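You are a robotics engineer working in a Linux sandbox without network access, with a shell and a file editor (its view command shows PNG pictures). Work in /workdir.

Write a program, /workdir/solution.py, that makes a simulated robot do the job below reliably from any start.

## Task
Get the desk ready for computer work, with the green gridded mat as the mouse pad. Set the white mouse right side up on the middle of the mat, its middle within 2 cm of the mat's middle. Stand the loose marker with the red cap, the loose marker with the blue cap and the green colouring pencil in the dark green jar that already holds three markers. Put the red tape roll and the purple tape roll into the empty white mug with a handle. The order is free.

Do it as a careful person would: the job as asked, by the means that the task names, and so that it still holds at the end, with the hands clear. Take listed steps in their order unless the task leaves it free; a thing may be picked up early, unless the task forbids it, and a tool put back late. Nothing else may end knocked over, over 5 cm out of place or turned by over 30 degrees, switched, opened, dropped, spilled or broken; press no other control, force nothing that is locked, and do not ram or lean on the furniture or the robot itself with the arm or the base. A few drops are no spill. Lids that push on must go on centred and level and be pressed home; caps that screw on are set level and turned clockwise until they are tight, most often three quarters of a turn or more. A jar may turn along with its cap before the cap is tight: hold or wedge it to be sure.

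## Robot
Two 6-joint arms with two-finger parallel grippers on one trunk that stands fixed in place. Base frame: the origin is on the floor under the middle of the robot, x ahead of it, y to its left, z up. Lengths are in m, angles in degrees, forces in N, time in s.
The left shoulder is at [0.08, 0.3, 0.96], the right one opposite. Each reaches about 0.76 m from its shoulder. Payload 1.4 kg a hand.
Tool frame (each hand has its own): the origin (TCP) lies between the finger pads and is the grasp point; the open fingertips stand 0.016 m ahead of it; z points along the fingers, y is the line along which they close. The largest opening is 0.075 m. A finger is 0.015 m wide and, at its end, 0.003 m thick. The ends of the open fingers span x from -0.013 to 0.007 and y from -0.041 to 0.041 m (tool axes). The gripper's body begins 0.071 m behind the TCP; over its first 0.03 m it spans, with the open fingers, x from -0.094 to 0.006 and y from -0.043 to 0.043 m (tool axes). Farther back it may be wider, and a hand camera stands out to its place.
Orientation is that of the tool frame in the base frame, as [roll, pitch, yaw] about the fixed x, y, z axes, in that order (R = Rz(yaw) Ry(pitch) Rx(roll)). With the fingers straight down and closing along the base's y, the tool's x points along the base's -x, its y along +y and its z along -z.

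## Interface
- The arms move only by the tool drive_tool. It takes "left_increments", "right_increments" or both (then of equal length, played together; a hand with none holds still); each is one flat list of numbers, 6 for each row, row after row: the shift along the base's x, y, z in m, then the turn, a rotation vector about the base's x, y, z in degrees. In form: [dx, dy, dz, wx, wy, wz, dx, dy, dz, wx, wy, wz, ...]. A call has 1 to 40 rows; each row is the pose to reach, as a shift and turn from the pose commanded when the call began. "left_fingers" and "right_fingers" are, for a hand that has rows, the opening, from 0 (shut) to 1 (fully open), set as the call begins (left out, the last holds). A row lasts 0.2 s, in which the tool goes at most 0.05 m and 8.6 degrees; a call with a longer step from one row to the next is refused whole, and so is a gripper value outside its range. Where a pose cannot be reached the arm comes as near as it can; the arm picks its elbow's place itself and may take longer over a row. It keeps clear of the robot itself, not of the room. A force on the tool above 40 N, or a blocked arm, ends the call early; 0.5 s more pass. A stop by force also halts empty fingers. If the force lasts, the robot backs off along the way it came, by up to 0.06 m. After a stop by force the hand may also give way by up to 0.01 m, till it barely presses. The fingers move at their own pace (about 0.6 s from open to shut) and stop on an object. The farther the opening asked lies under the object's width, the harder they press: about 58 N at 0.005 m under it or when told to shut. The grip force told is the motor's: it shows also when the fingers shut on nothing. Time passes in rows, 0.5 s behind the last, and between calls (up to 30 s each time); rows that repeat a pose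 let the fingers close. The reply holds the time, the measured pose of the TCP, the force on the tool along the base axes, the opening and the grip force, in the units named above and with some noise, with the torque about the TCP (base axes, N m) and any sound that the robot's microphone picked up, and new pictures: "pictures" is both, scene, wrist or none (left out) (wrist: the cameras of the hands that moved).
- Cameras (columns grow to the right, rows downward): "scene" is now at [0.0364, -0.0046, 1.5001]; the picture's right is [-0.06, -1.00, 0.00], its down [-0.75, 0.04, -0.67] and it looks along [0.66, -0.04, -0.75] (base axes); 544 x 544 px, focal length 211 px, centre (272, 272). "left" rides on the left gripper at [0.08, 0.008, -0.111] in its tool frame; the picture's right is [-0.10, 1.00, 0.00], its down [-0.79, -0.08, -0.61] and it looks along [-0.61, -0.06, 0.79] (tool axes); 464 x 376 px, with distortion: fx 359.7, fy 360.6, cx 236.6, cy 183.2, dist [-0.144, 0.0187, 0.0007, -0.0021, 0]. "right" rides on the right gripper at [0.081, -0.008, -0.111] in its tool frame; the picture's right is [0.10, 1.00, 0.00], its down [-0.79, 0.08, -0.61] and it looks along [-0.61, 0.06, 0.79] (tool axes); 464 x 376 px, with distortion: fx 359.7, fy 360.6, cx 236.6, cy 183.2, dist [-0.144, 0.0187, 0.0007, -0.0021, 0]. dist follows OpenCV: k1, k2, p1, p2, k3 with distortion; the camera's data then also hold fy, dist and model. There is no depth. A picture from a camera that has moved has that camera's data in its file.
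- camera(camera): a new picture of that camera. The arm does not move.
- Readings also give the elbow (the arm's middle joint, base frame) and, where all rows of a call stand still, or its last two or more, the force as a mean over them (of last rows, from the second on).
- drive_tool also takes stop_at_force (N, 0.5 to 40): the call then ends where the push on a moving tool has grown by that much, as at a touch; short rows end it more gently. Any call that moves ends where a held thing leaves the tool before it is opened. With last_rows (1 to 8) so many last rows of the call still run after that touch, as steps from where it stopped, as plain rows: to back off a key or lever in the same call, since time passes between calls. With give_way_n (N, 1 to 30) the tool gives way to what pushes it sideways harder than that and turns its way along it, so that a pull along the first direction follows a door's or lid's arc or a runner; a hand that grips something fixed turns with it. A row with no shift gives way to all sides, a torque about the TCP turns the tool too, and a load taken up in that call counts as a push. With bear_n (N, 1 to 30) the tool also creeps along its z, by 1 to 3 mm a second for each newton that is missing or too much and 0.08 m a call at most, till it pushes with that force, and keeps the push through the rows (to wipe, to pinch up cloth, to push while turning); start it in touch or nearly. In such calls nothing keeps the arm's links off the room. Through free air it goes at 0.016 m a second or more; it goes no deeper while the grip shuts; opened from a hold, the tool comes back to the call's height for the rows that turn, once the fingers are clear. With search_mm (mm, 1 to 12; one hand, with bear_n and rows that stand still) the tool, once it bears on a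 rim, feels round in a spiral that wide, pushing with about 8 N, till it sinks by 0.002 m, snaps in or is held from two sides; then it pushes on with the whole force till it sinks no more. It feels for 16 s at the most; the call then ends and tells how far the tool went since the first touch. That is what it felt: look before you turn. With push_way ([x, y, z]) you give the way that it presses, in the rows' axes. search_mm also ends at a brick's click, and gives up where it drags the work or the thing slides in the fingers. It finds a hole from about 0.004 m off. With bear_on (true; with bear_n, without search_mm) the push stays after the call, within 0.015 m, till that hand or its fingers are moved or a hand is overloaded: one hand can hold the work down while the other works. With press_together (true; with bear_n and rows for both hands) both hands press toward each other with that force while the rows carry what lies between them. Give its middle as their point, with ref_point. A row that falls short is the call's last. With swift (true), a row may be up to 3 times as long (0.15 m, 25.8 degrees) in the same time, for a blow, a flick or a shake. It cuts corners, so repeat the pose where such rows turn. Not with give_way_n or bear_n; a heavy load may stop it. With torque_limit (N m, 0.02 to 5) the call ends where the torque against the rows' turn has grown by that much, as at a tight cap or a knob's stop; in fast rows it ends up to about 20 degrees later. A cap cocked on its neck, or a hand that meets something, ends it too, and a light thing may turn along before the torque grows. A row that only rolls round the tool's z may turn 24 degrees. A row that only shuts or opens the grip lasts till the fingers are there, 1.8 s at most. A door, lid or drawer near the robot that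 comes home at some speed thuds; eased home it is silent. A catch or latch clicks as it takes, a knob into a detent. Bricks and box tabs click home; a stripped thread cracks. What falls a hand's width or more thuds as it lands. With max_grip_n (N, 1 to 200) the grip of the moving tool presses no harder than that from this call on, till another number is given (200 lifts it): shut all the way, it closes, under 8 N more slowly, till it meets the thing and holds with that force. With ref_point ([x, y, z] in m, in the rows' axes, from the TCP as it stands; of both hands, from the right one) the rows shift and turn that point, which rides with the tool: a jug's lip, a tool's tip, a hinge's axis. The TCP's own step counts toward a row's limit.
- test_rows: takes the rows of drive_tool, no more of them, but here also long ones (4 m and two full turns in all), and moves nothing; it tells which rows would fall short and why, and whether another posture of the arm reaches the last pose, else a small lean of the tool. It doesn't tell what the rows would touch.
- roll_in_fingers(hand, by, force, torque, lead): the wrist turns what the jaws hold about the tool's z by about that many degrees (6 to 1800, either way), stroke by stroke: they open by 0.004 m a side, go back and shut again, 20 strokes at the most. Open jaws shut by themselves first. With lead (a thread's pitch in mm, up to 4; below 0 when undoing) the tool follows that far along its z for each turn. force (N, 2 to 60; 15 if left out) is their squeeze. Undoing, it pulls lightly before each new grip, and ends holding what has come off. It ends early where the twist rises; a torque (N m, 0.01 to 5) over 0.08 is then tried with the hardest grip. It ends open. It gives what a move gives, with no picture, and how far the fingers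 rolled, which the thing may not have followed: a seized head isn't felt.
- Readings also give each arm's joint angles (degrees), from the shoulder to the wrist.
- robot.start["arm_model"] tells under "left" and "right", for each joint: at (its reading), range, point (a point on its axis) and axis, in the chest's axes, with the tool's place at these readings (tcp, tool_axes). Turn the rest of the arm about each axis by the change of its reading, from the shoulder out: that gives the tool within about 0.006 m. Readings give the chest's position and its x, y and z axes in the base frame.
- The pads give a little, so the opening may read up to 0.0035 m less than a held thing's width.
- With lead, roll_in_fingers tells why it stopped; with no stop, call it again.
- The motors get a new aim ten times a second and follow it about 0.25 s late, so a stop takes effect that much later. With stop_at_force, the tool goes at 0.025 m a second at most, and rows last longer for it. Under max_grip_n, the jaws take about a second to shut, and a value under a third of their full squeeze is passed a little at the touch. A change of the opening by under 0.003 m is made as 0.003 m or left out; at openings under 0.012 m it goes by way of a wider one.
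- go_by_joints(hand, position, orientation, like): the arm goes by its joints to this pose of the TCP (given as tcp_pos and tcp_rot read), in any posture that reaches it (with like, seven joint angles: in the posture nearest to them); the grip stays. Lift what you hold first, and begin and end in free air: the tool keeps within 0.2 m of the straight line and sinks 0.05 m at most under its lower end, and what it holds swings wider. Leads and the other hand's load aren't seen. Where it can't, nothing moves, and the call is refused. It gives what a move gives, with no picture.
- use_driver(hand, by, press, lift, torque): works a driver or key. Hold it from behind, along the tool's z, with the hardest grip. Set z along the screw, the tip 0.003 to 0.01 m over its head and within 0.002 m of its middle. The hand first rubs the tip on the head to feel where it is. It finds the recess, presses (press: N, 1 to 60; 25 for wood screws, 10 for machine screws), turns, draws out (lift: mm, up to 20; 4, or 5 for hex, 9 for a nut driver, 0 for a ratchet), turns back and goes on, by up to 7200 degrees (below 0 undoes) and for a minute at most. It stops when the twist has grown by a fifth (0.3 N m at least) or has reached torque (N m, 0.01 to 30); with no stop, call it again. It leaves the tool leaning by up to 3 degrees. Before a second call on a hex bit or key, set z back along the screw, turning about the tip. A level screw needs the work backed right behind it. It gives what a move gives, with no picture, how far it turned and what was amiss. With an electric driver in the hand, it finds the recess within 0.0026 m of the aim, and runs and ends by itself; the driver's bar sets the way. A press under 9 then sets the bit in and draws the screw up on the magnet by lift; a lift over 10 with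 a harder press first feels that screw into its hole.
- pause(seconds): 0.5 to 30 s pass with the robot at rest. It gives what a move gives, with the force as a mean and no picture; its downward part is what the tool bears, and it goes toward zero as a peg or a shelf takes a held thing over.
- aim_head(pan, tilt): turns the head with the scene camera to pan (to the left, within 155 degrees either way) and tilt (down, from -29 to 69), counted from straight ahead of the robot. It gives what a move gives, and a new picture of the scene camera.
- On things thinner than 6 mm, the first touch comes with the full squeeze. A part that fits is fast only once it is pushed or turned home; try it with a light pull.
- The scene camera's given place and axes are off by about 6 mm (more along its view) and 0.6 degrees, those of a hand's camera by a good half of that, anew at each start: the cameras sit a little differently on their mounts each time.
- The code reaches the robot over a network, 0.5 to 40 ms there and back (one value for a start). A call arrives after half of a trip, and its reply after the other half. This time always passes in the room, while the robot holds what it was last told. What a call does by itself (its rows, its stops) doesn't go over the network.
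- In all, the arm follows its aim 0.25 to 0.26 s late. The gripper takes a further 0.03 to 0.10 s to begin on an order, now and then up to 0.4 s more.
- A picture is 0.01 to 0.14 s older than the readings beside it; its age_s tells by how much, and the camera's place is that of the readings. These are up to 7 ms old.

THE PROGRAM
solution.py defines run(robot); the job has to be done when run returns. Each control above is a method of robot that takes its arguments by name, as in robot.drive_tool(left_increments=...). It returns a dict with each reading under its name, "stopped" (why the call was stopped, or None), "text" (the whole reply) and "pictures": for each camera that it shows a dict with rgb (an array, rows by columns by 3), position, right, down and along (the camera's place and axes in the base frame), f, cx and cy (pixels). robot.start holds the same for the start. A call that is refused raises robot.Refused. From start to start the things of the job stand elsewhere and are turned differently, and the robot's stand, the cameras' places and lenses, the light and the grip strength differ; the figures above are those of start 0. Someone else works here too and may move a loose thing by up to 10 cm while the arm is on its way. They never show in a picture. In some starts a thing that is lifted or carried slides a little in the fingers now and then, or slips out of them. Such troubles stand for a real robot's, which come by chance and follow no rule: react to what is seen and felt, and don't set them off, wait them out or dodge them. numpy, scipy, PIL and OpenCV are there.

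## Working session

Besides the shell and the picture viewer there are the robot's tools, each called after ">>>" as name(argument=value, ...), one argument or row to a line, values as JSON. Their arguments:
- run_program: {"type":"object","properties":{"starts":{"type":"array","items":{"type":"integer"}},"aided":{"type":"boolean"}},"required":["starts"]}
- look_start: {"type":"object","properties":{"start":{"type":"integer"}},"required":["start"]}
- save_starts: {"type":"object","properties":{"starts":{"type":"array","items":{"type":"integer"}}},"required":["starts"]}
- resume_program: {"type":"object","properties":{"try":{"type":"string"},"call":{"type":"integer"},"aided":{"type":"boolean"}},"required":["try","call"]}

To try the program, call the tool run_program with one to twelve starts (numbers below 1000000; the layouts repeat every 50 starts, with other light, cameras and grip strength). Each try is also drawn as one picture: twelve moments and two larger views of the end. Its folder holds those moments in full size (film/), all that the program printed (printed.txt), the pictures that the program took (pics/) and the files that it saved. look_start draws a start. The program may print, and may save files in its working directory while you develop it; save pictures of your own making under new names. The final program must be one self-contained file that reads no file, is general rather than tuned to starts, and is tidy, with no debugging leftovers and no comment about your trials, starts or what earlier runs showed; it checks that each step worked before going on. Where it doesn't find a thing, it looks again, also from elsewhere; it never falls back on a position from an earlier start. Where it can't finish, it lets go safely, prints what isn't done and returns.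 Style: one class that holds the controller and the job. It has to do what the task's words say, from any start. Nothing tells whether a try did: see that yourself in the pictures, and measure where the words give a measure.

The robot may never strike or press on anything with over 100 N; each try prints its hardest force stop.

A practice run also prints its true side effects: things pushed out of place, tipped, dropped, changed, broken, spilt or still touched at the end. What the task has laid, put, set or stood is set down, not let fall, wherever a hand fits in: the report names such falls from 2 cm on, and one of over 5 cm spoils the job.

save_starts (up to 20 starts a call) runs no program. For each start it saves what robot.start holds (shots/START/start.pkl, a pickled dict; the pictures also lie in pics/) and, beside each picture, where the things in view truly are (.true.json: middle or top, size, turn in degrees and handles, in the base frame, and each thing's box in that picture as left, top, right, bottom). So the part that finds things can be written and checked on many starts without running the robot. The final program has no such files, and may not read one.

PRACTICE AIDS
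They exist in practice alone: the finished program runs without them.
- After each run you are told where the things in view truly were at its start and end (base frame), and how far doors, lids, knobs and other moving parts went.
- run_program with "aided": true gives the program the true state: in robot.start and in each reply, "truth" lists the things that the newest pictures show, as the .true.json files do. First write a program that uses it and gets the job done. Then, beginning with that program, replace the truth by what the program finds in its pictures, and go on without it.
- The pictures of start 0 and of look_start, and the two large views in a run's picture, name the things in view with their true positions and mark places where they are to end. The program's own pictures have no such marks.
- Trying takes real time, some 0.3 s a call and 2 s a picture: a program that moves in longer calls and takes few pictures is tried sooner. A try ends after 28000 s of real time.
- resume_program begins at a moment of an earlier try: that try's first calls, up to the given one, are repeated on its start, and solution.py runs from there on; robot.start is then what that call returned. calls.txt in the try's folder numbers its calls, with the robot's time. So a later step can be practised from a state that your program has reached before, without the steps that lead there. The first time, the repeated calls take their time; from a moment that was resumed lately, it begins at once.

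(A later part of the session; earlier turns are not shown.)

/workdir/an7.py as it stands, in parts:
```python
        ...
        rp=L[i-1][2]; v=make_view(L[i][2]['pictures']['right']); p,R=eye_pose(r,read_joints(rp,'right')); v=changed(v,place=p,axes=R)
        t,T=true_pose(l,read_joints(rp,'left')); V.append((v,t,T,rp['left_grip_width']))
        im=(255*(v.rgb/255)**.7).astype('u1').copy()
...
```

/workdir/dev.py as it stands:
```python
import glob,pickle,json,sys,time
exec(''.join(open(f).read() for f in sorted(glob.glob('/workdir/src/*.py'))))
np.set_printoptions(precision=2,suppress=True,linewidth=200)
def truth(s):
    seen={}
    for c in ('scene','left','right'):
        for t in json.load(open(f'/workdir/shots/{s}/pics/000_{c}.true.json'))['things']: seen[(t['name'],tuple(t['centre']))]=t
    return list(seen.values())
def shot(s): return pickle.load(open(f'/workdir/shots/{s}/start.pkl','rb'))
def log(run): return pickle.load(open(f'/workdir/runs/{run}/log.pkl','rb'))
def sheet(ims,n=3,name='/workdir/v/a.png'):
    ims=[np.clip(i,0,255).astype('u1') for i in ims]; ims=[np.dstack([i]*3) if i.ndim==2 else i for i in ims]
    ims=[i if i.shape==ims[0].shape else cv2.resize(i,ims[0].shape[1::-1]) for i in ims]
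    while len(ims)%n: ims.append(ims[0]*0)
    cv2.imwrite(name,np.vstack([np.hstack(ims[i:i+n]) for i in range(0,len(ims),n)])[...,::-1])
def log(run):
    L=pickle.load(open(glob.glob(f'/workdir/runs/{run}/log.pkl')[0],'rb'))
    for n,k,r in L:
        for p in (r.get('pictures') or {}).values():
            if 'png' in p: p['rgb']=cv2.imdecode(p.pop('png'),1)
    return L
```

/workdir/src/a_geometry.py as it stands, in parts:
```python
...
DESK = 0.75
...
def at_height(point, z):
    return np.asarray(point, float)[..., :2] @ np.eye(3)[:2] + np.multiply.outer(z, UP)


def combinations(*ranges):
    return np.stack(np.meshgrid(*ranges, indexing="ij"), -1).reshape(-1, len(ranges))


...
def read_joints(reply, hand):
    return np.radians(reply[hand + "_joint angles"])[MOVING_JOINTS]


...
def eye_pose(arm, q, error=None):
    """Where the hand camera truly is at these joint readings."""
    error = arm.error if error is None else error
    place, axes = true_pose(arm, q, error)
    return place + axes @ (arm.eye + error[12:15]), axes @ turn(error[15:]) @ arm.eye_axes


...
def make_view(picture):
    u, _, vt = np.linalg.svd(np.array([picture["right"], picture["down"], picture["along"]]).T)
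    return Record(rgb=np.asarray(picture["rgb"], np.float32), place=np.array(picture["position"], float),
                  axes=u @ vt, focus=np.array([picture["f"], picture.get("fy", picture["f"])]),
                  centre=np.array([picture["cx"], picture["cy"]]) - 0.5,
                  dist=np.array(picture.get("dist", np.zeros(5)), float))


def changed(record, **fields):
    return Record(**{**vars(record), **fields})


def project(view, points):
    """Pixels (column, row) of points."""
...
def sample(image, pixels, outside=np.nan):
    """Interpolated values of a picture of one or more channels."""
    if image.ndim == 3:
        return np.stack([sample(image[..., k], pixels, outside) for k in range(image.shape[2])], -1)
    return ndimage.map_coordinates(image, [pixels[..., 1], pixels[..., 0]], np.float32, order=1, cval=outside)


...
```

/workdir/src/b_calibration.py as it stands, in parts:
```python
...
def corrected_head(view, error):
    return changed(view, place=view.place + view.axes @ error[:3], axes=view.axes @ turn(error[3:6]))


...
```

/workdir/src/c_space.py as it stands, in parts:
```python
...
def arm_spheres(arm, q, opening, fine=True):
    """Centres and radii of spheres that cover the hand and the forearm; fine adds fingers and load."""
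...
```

```bash
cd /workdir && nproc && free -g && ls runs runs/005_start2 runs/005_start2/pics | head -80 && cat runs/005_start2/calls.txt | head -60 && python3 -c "
from dev import *
for t in truth(2): print(t)
"
```

```text
2
               total        used        free      shared  buff/cache   available
Mem:               3           0           3           0           0           3
Swap:              0           0           0
runs:
003_start0
004_start14
004_start2
005_start2

runs/005_start2:
calls.txt
dbg.txt
film
film.png
log.pkl
pics
printed.txt
solution.py
state.pkl

runs/005_start2/pics:
000_left.json
000_left.png
000_right.json
000_right.png
000_scene.json
000_scene.png
006_scene.json
006_scene.png
009_scene.json
009_scene.png
010_scene.json
010_scene.png
011_scene.json
011_scene.png
012_scene.json
012_scene.png
013_scene.json
013_scene.png
014_scene.json
014_scene.png
017_left.json
017_left.png
019_left.json
019_left.png
021_left.json
021_left.png
024_left.json
024_left.png
027_left.json
027_left.png
029_left.json
029_left.png
032_left.json
032_left.png
034_left.json
034_left.png
039_right.json
039_right.png
041_right.json
041_right.png
044_right.json
044_right.png
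046_right.json
046_right.png
049_right.json
049_right.png
051_right.json
051_right.png
053_right.json
053_right.png
056_right.json
056_right.png
101_right.json
101_right.png
104_right.json
104_right.png
106_right.json
106_right.png
108_right.json
108_right.png
110_right.json
110_right.png
1 1.6 s drive_tool
2 3.3 s drive_tool
3 5.0 s drive_tool
4 7.2 s drive_tool
5 8.3 s aim_head
6 9.4 s drive_tool
7 10.7 s drive_tool
8 11.9 s aim_head
9 13.4 s aim_head
10 15.4 s aim_head
11 16.7 s aim_head
12 18.4 s aim_head
13 19.7 s aim_head
14 25.4 s drive_tool
15 25.4 s camera
16 27.2 s drive_tool
17 27.2 s camera
18 29.7 s drive_tool
19 29.7 s camera
20 31.9 s drive_tool
21 32.0 s camera
22 37.1 s drive_tool
23 37.2 s camera
24 39.1 s drive_tool
25 39.2 s camera
26 42.2 s drive_tool
27 42.3 s camera
28 44.7 s drive_tool
29 44.8 s camera
30 49.0 s drive_tool
31 54.5 s drive_tool
32 54.6 s camera
33 57.2 s drive_tool
34 57.3 s camera
35 59.9 s drive_tool
36 60.0 s camera
37 62.5 s drive_tool
38 62.5 s camera
39 67.8 s drive_tool
40 67.8 s camera
41 69.3 s drive_tool
42 69.4 s camera
43 72.3 s drive_tool
44 72.4 s camera
45 75.3 s drive_tool
46 75.3 s camera
47 79.4 s drive_tool
48 82.3 s drive_tool
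49 83.8 s drive_tool
50 85.0 s drive_tool
51 85.9 s drive_tool
52 86.9 s drive_tool
53 88.0 s drive_tool
54 88.9 s drive_tool
55 89.9 s drive_tool
56 90.8 s drive_tool
57 91.8 s drive_tool
58 92.7 s drive_tool
59 93.8 s drive_tool
60 95.2 s drive_tool
{'name': 'wireless mouse', 'centre': [0.416, 0.21, 0.766], 'size': [0.058, 0.095, 0.033], 'yaw': -85.0, 'tilt': 0, 'foot_top_z': [0.75, 0.783]}
{'name': 'craft mat', 'centre': [0.48, 0.04, 0.751], 'size': [0.26, 0.19, 0.002], 'yaw': 90.0, 'tilt': 0, 'foot_top_z': [0.75, 0.752], 'box': [419, 177, 483, 308]}
{'name': 'paint marker', 'centre': [0.367, -0.175, 0.756], 'size': [0.14, 0.014, 0.012], 'yaw': 83.0, 'tilt': 0, 'foot_top_z': [0.75, 0.762], 'box': [302, 124, 460, 178]}
{'name': 'marker jar', 'centre': [0.693, 0.079, 0.8], 'size': [0.074, 0.072, 0.1], 'yaw': 87.0, 'tilt': 0, 'foot_top_z': [0.75, 0.85], 'box': [432, 334, 476, 381]}
{'name': 'paint marker', 'centre': [0.442, -0.186, 0.756], 'size': [0.14, 0.014, 0.012], 'yaw': 84.0, 'tilt': 0, 'foot_top_z': [0.75, 0.762], 'box': [270, 198, 415, 237]}
{'name': 'colouring pencil', 'centre': [0.48, -0.179, 0.753], 'size': [0.158, 0.007, 0.007], 'yaw': 90.0, 'tilt': 0, 'foot_top_z': [0.75, 0.757], 'box': [265, 235, 322, 247]}
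{'name': 'washi tape roll', 'centre': [0.42, -0.05, 0.759], 'size': [0.046, 0.046, 0.015], 'yaw': 90.0, 'tilt': 0, 'foot_top_z': [0.752, 0.767], 'box': [458, 194, 483, 240]}
{'name': 'blank mug', 'centre': [0.56, -0.131, 0.797], 'size': [0.117, 0.08, 0.095], 'yaw': 90.0, 'tilt': 0, 'foot_top_z': [0.75, 0.845], 'handles': [[0.56, -0.08, 0.804]], 'box': [306, 277, 324, 365]}
{'name': 'washi tape roll', 'centre': [0.588, 0.22, 0.757], 'size': [0.046, 0.046, 0.015], 'yaw': -12.0, 'tilt': 0, 'foot_top_z': [0.75, 0.765]}
{'name': 'printer copy key', 'centre': [0.345, -0.355, 0.868], 'handles': [[0.345, -0.355, 0.87]], 'moves': 'slides', 'axis': [0.0, 0.0, -1.0], 'now': -0.0, 'shut_open': [0.0, 0.002], 'box': [75, 181, 143, 227]}
{'name': 'printer test page key', 'centre': [0.385, -0.355, 0.868], 'handles': [[0.385, -0.355, 0.87]], 'moves': 'slides', 'axis': [0.0, 0.0, -1.0], 'now': -0.0, 'shut_open': [0.0, 0.002], 'box': [126, 246, 147, 275]}
{'name': 'printer ink door', 'centre': [0.32, -0.36, 0.795], 'handles': [[0.302, -0.36, 0.808]], 'moves': 'turns', 'axis': [0.0, -1.0, 0.0], 'pivot': [0.335, -0.525, 0.767], 'now': 0.0, 'shut_open': [0.0, 70.0], 'box': [63, 57, 193, 105]}
{'name': 'keyboard enter key', 'centre': [0.437, 0.34, 0.763], 'handles': [[0.437, 0.34, 0.765]], 'moves': 'slides', 'axis': [0.0, 0.0, -1.0], 'now': -0.0, 'shut_open': [0.0, 0.002]}
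{'name': 'keyboard delete key', 'centre': [0.484, 0.335, 0.763], 'handles': [[0.484, 0.335, 0.765]], 'moves': 'slides', 'axis': [0.0, 0.0, -1.0], 'now': -0.0, 'shut_open': [0.0, 0.002]}
{'name': 'keyboard p key', 'centre': [0.46, 0.386, 0.763], 'handles': [[0.46, 0.386, 0.765]], 'moves': 'slides', 'axis': [0.0, 0.0, -1.0], 'now': -0.0, 'shut_open': [0.0, 0.002]}
{'name': 'keyboard l key', 'centre': [0.437, 0.405, 0.763], 'handles': [[0.437, 0.405, 0.765]], 'moves': 'slides', 'axis': [0.0, 0.0, -1.0], 'now': -0.0, 'shut_open': [0.0, 0.002]}
```

View /workdir/start0/pics/000_scene.png

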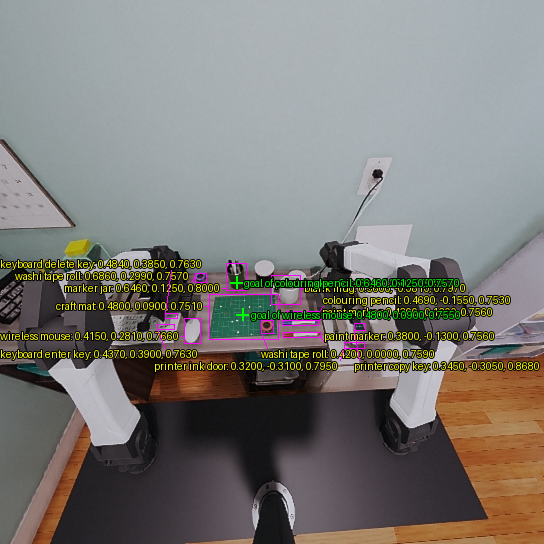

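```bash
cd /workdir && cat > tab3.py <<'E'
from dev import *
for s in range(36):
    T=truth(s); o=[]
    for n,k in (('craft mat','mat'),('wireless mouse','ms'),('marker jar','jar'),('blank mug','mug'),('washi tape roll','r'),('paint marker','m'),('colouring pencil','p')):
        for t in T:
            if t['name']==n: o.append(f"{k} {t['centre'][0]*100:.0f},{t['centre'][1]*100:.0f}"+(f"/{t['yaw']:.0f}" if k not in('r',) else ''))
    print(s,' '.join(o))
E
python3 tab3.py; cat > v1.py <<'E'
from dev import *
L=log('005_start2'); arms,mat,he,n=pickle.load(open('runs/005_start2/state.pkl','rb'))
ims=[]
for i in (8,11):
    v=corrected_head(make_view(L[i][2]['pictures']['scene']),he)
    xs=np.arange(.85,.25,-.0012); ys=np.arange(.45,-.4,-.0012)
    g=at_height(combinations(xs,ys),DESK).reshape(len(xs),len(ys),3)
    ims.append(sample(v.rgb,project(v,g),0))
sheet(ims,1)
E
python3 v1.py
```

```text
0 mat 48,9/90 ms 42,28/-85 jar 65,12/67 mug 56,-8/90 r 42,0 r 69,30 m 38,-13/90 m 43,-13/90 p 47,-16/-84
1 mat 52,5/-180 ms 53,22/-85 jar 70,11/-124 mug 61,-13/90 r 61,-1 r 63,24 m 43,-13/-102 m 48,-18/90 p 53,-18/90
2 mat 48,4/90 ms 42,21/-85 jar 69,8/87 mug 56,-13/90 r 42,-5 r 59,22 m 37,-18/83 m 44,-19/84 p 48,-18/90
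3 mat 41,5/-6 ms 41,20/-85 jar 63,9/-55 mug 51,-13/90 r 33,12 r 52,20 m 31,-15/-111 m 38,-18/90 p 43,-18/90
4 mat 47,0/-1 ms 42,19/-85 jar 66,5/-176 mug 56,-18/90 r 38,6 r 55,19 m 39,-13/-173 m 41,-28/-48 p 48,-23/90
5 mat 48,9/90 ms 42,28/-85 jar 68,23/9 mug 56,-8/90 r 42,0 r 54,28 m 37,-9/-93 m 43,-13/90 p 48,-13/90
6 mat 48,9/90 ms 41,29/-85 jar 65,14/165 mug 56,-8/90 r 42,0 r 55,26 m 37,-5/-85 m 44,-15/-97 p 48,-13/90
7 mat 43,-1/90 ms 44,17/-85 jar 58,6/-111 mug 51,-18/90 r 37,-10 r 57,16 m 34,-24/-83 m 40,-25/-70 p 30,-25/92
8 mat 45,12/-176 ms 45,29/-85 jar 65,15/161 mug 56,-8/90 r 55,7 r 65,32 m 36,-16/-101 m 43,-13/90 p 46,-10/86
9 mat 28,33/135 ms 17,53/-40 jar 32,51/54 mug 45,27/135 r 30,23 r 26,64 m 26,17/129 m 39,14/137 m 30,51/54 m 33,53/54 m 33,50/54 p 42,17/129
10 mat 48,4/90 ms 48,22/-85 jar 63,9/-97 mug 56,-18/-91 r 42,-5 r 59,26 m 36,-18/85 m 43,-18/-71 p 48,-18/90
11 mat 53,4/90 ms 45,21/-85 jar 70,6/158 mug 61,-13/90 r 47,-5 r 66,24 m 44,-20/-78 m 48,-18/90 p 53,-18/90
12 mat 48,9/90 ms 38,26/-85 jar 67,23/166 mug 56,-8/90 r 42,0 r 54,26 m 36,-13/-90 m 47,-16/-113 p 40,-15/91
13 mat 48,4/90 ms 44,24/-85 jar 64,8/115 mug 56,-13/90 r 42,-5 r 63,22 m 36,-15/-85 m 41,-20/-85 p 53,-24/-23
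14 mat 48,4/90 ms 42,25/-85 jar 62,9/-85 mug 56,-13/90 r 42,-5 r 51,24 m 36,-16/111 m 43,-18/90 p 48,-18/90
15 mat 49,5/1 ms 50,23/-85 jar 71,12/-14 mug 61,-13/90 r 40,10 r 66,25 m 42,-13/99 m 48,-22/81 p 52,-15/-91
16 mat 44,6/-174 ms 39,22/-85 jar 66,11/179 mug 55,-16/-77 r 54,1 r 59,26 m 38,-18/90 m 42,-14/-82 p 48,-18/90
17 mat 48,-1/90 ms 41,16/-85 jar 63,3/170 mug 56,-18/90 r 42,-10 r 63,22 m 37,-25/-98 m 43,-25/-74 p 48,-23/90
18 mat 53,-1/90 ms 53,18/-85 jar 73,4/-116 mug 61,-18/90 r 47,-10 r 74,12 m 41,-15/101 m 48,-23/90 p 53,-23/90
19 mat 53,4/90 ms 46,23/-85 jar 69,10/-110 mug 61,-13/90 r 47,-5 r 67,21 m 40,-15/91 m 47,-21/-102 p 53,-18/90
20 mat 48,9/90 ms 52,29/-85 jar 64,10/-165 mug 56,-8/90 r 42,0 r 69,20 m 38,-13/90 m 43,-16/85 p 48,-13/90
21 mat 48,4/90 ms 51,22/-85 jar 66,9/-18 mug 56,-13/90 r 42,-5 r 63,27 m 37,-17/103 m 43,-18/90 p 48,-21/73
22 mat 48,4/90 ms 47,21/-85 jar 62,13/82 mug 56,-13/90 r 42,-5 r 67,27 m 38,-18/90 m 44,-21/-85 p 49,-20/84
23 mat 53,4/90 ms 60,23/-85 jar 71,6/-124 mug 61,-13/90 r 47,-5 r 73,19 m 40,-16/-91 m 45,-18/99 p 55,-19/-93
24 mat 43,4/90 ms 32,21/-85 jar 63,15/-171 mug 51,-13/90 r 37,-5 r 43,23 m 30,-14/-84 m 38,-18/90 p 43,-18/90
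25 mat 45,2/-7 ms 42,19/-85 jar 68,11/173 mug 56,-18/90 r 37,9 r 62,22 m 36,-19/-81 m 45,-23/95 p 48,-23/90
26 mat 53,-1/90 ms 50,17/-85 jar 71,7/-150 mug 60,-22/-83 r 47,-10 r 73,20 m 41,-17/-89 m 48,-23/90 p 53,-23/90
27 mat 48,4/90 ms 39,22/-85 jar 66,8/38 mug 56,-13/90 r 42,-5 r 55,27 m 35,-13/97 m 43,-18/90 p 48,-18/90
28 mat 48,-1/90 ms 46,17/-85 jar 66,3/-154 mug 56,-18/90 r 42,-10 r 69,12 m 38,-23/90 m 44,-22/-84 p 48,-23/90
29 mat 53,9/90 ms 50,27/-85 jar 68,19/5 mug 61,-8/90 r 47,0 r 60,30 m 43,-13/90 m 48,-13/90 p 53,-13/90
30 mat 48,-1/90 ms 38,19/-85 jar 64,-0/87 mug 56,-18/90 r 42,-10 r 68,11 m 38,-27/76 m 43,-23/90 p 47,-23/82
31 mat 49,12/-1 ms 43,28/-85 jar 70,14/110 mug 61,-8/90 r 40,18 r 62,30 m 46,-12/88 m 40,-8/91 p 52,-16/105
32 mat 48,4/90 ms 39,24/-85 jar 66,12/11 mug 56,-13/90 r 42,-5 r 53,21 m 37,-18/104 m 43,-17/-98 p 48,-18/90
33 mat 48,4/90 ms 38,22/-85 jar 64,9/160 mug 56,-13/90 r 42,-5 r 64,22 m 37,-21/63 m 43,-16/-93 p 48,-18/90
34 mat 53,-1/90 ms 42,19/-85 jar 68,4/163 mug 61,-18/90 r 47,-10 r 60,18 m 40,-25/101 m 50,-27/88 p 53,-23/90
35 mat 48,4/90 ms 37,22/-85 jar 64,6/137 mug 56,-13/90 r 42,-5 r 48,21 m 38,-20/-88 m 43,-18/90 p 48,-18/90
```

View /workdir/v/a.png

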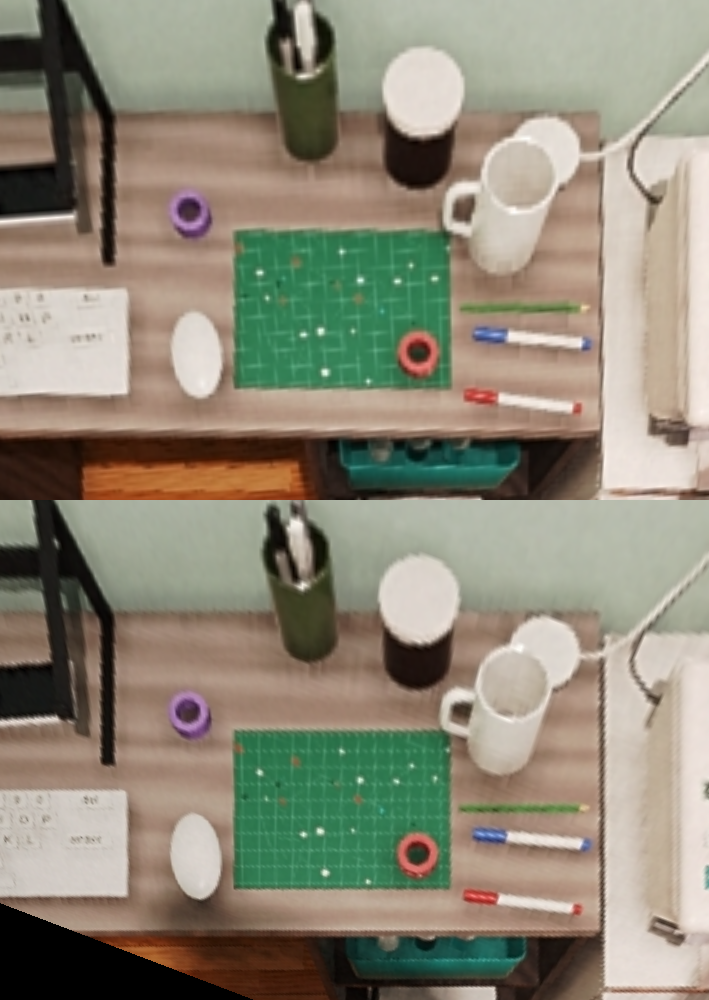

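```bash
cd /workdir && cat > v2.py <<'E'
from dev import *
L=log('005_start2'); arms,mat,he,n=pickle.load(open('runs/005_start2/state.pkl','rb'))
l,r=arms; print(l.wrist,l.links,np.degrees(l.limits).T,np.degrees(l.crook))
ims=[]
for a in arms: a.load=np.zeros((0,4))
idx=[i for i,(n,k,o) in enumerate(L) if i>75 and 'right' in (o.get('pictures') or {})]
print(idx)
for i in [idx[k] for k in (1,3,5,8,10,12)]:
    o=L[i][2]; v=make_view(o['pictures']['right']); p,R=eye_pose(r,read_joints(o,'right')); v=changed(v,place=p,axes=R)
    im=np.ascontiguousarray(v.rgb.astype('u1'))
    c,rad=arm_spheres(l,read_joints(o,'left'),o['left_grip_width'])
    for cc,rr in zip(c,rad):
        px=project(v,cc); d=(cc-v.place)@v.axes[:,2]
        cv2.circle(im,tuple(np.round(px).astype(int).tolist()),max(1,int(360*rr/d)),(255,0,0),1)
    ims.append(im)
sheet(ims,3)
E
python3 v2.py
```

```text
[-0.04 -0.   -0.17] (np.float64(0.020000249998437525), np.float64(0.2639462445271764), np.float64(0.25230687664033263), np.float64(0.07403835912913365)) [[-148.  -88.    2.  -88.    2. -118.]
 [ 173.  118.  175.   88.  178.  118.]] 13.765156075564358
[82, 84, 86, 88, 90, 92, 94, 96, 98, 100, 102, 104, 106, 108]Traceback (most recent call last):
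  File "/workdir/v2.py", line 9, in <module>
    o=L[i][2]; v=make_view(o['pictures']['right']); p,R=eye_pose(r,read_joints(o,'right')); v=changed(v,place=p,axes=R)
                                                                   ~~~~~~~~~~~^^^^^^^^^^^
  File "<string>", line 97, in read_joints
KeyError: 'right_joint angles'
```

View /workdir/v/a.png

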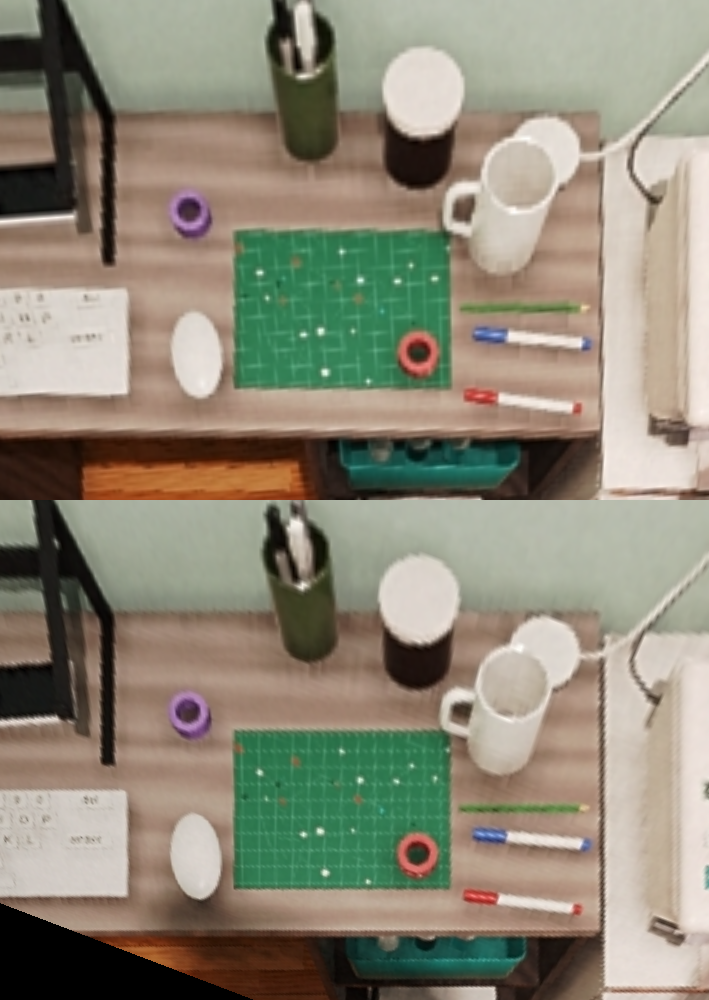

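```bash
cd /workdir && sed -i 's/o=L\[i\]\[2\];/o={**L[i-1][2],**L[i][2]};/' v2.py && python3 v2.py
```

```text
[-0.04 -0.   -0.17] (np.float64(0.020000249998437525), np.float64(0.2639462445271764), np.float64(0.25230687664033263), np.float64(0.07403835912913365)) [[-148.  -88.    2.  -88.    2. -118.]
 [ 173.  118.  175.   88.  178.  118.]] 13.765156075564358
[82, 84, 86, 88, 90, 92, 94, 96, 98, 100, 102, 104, 106, 108]
```

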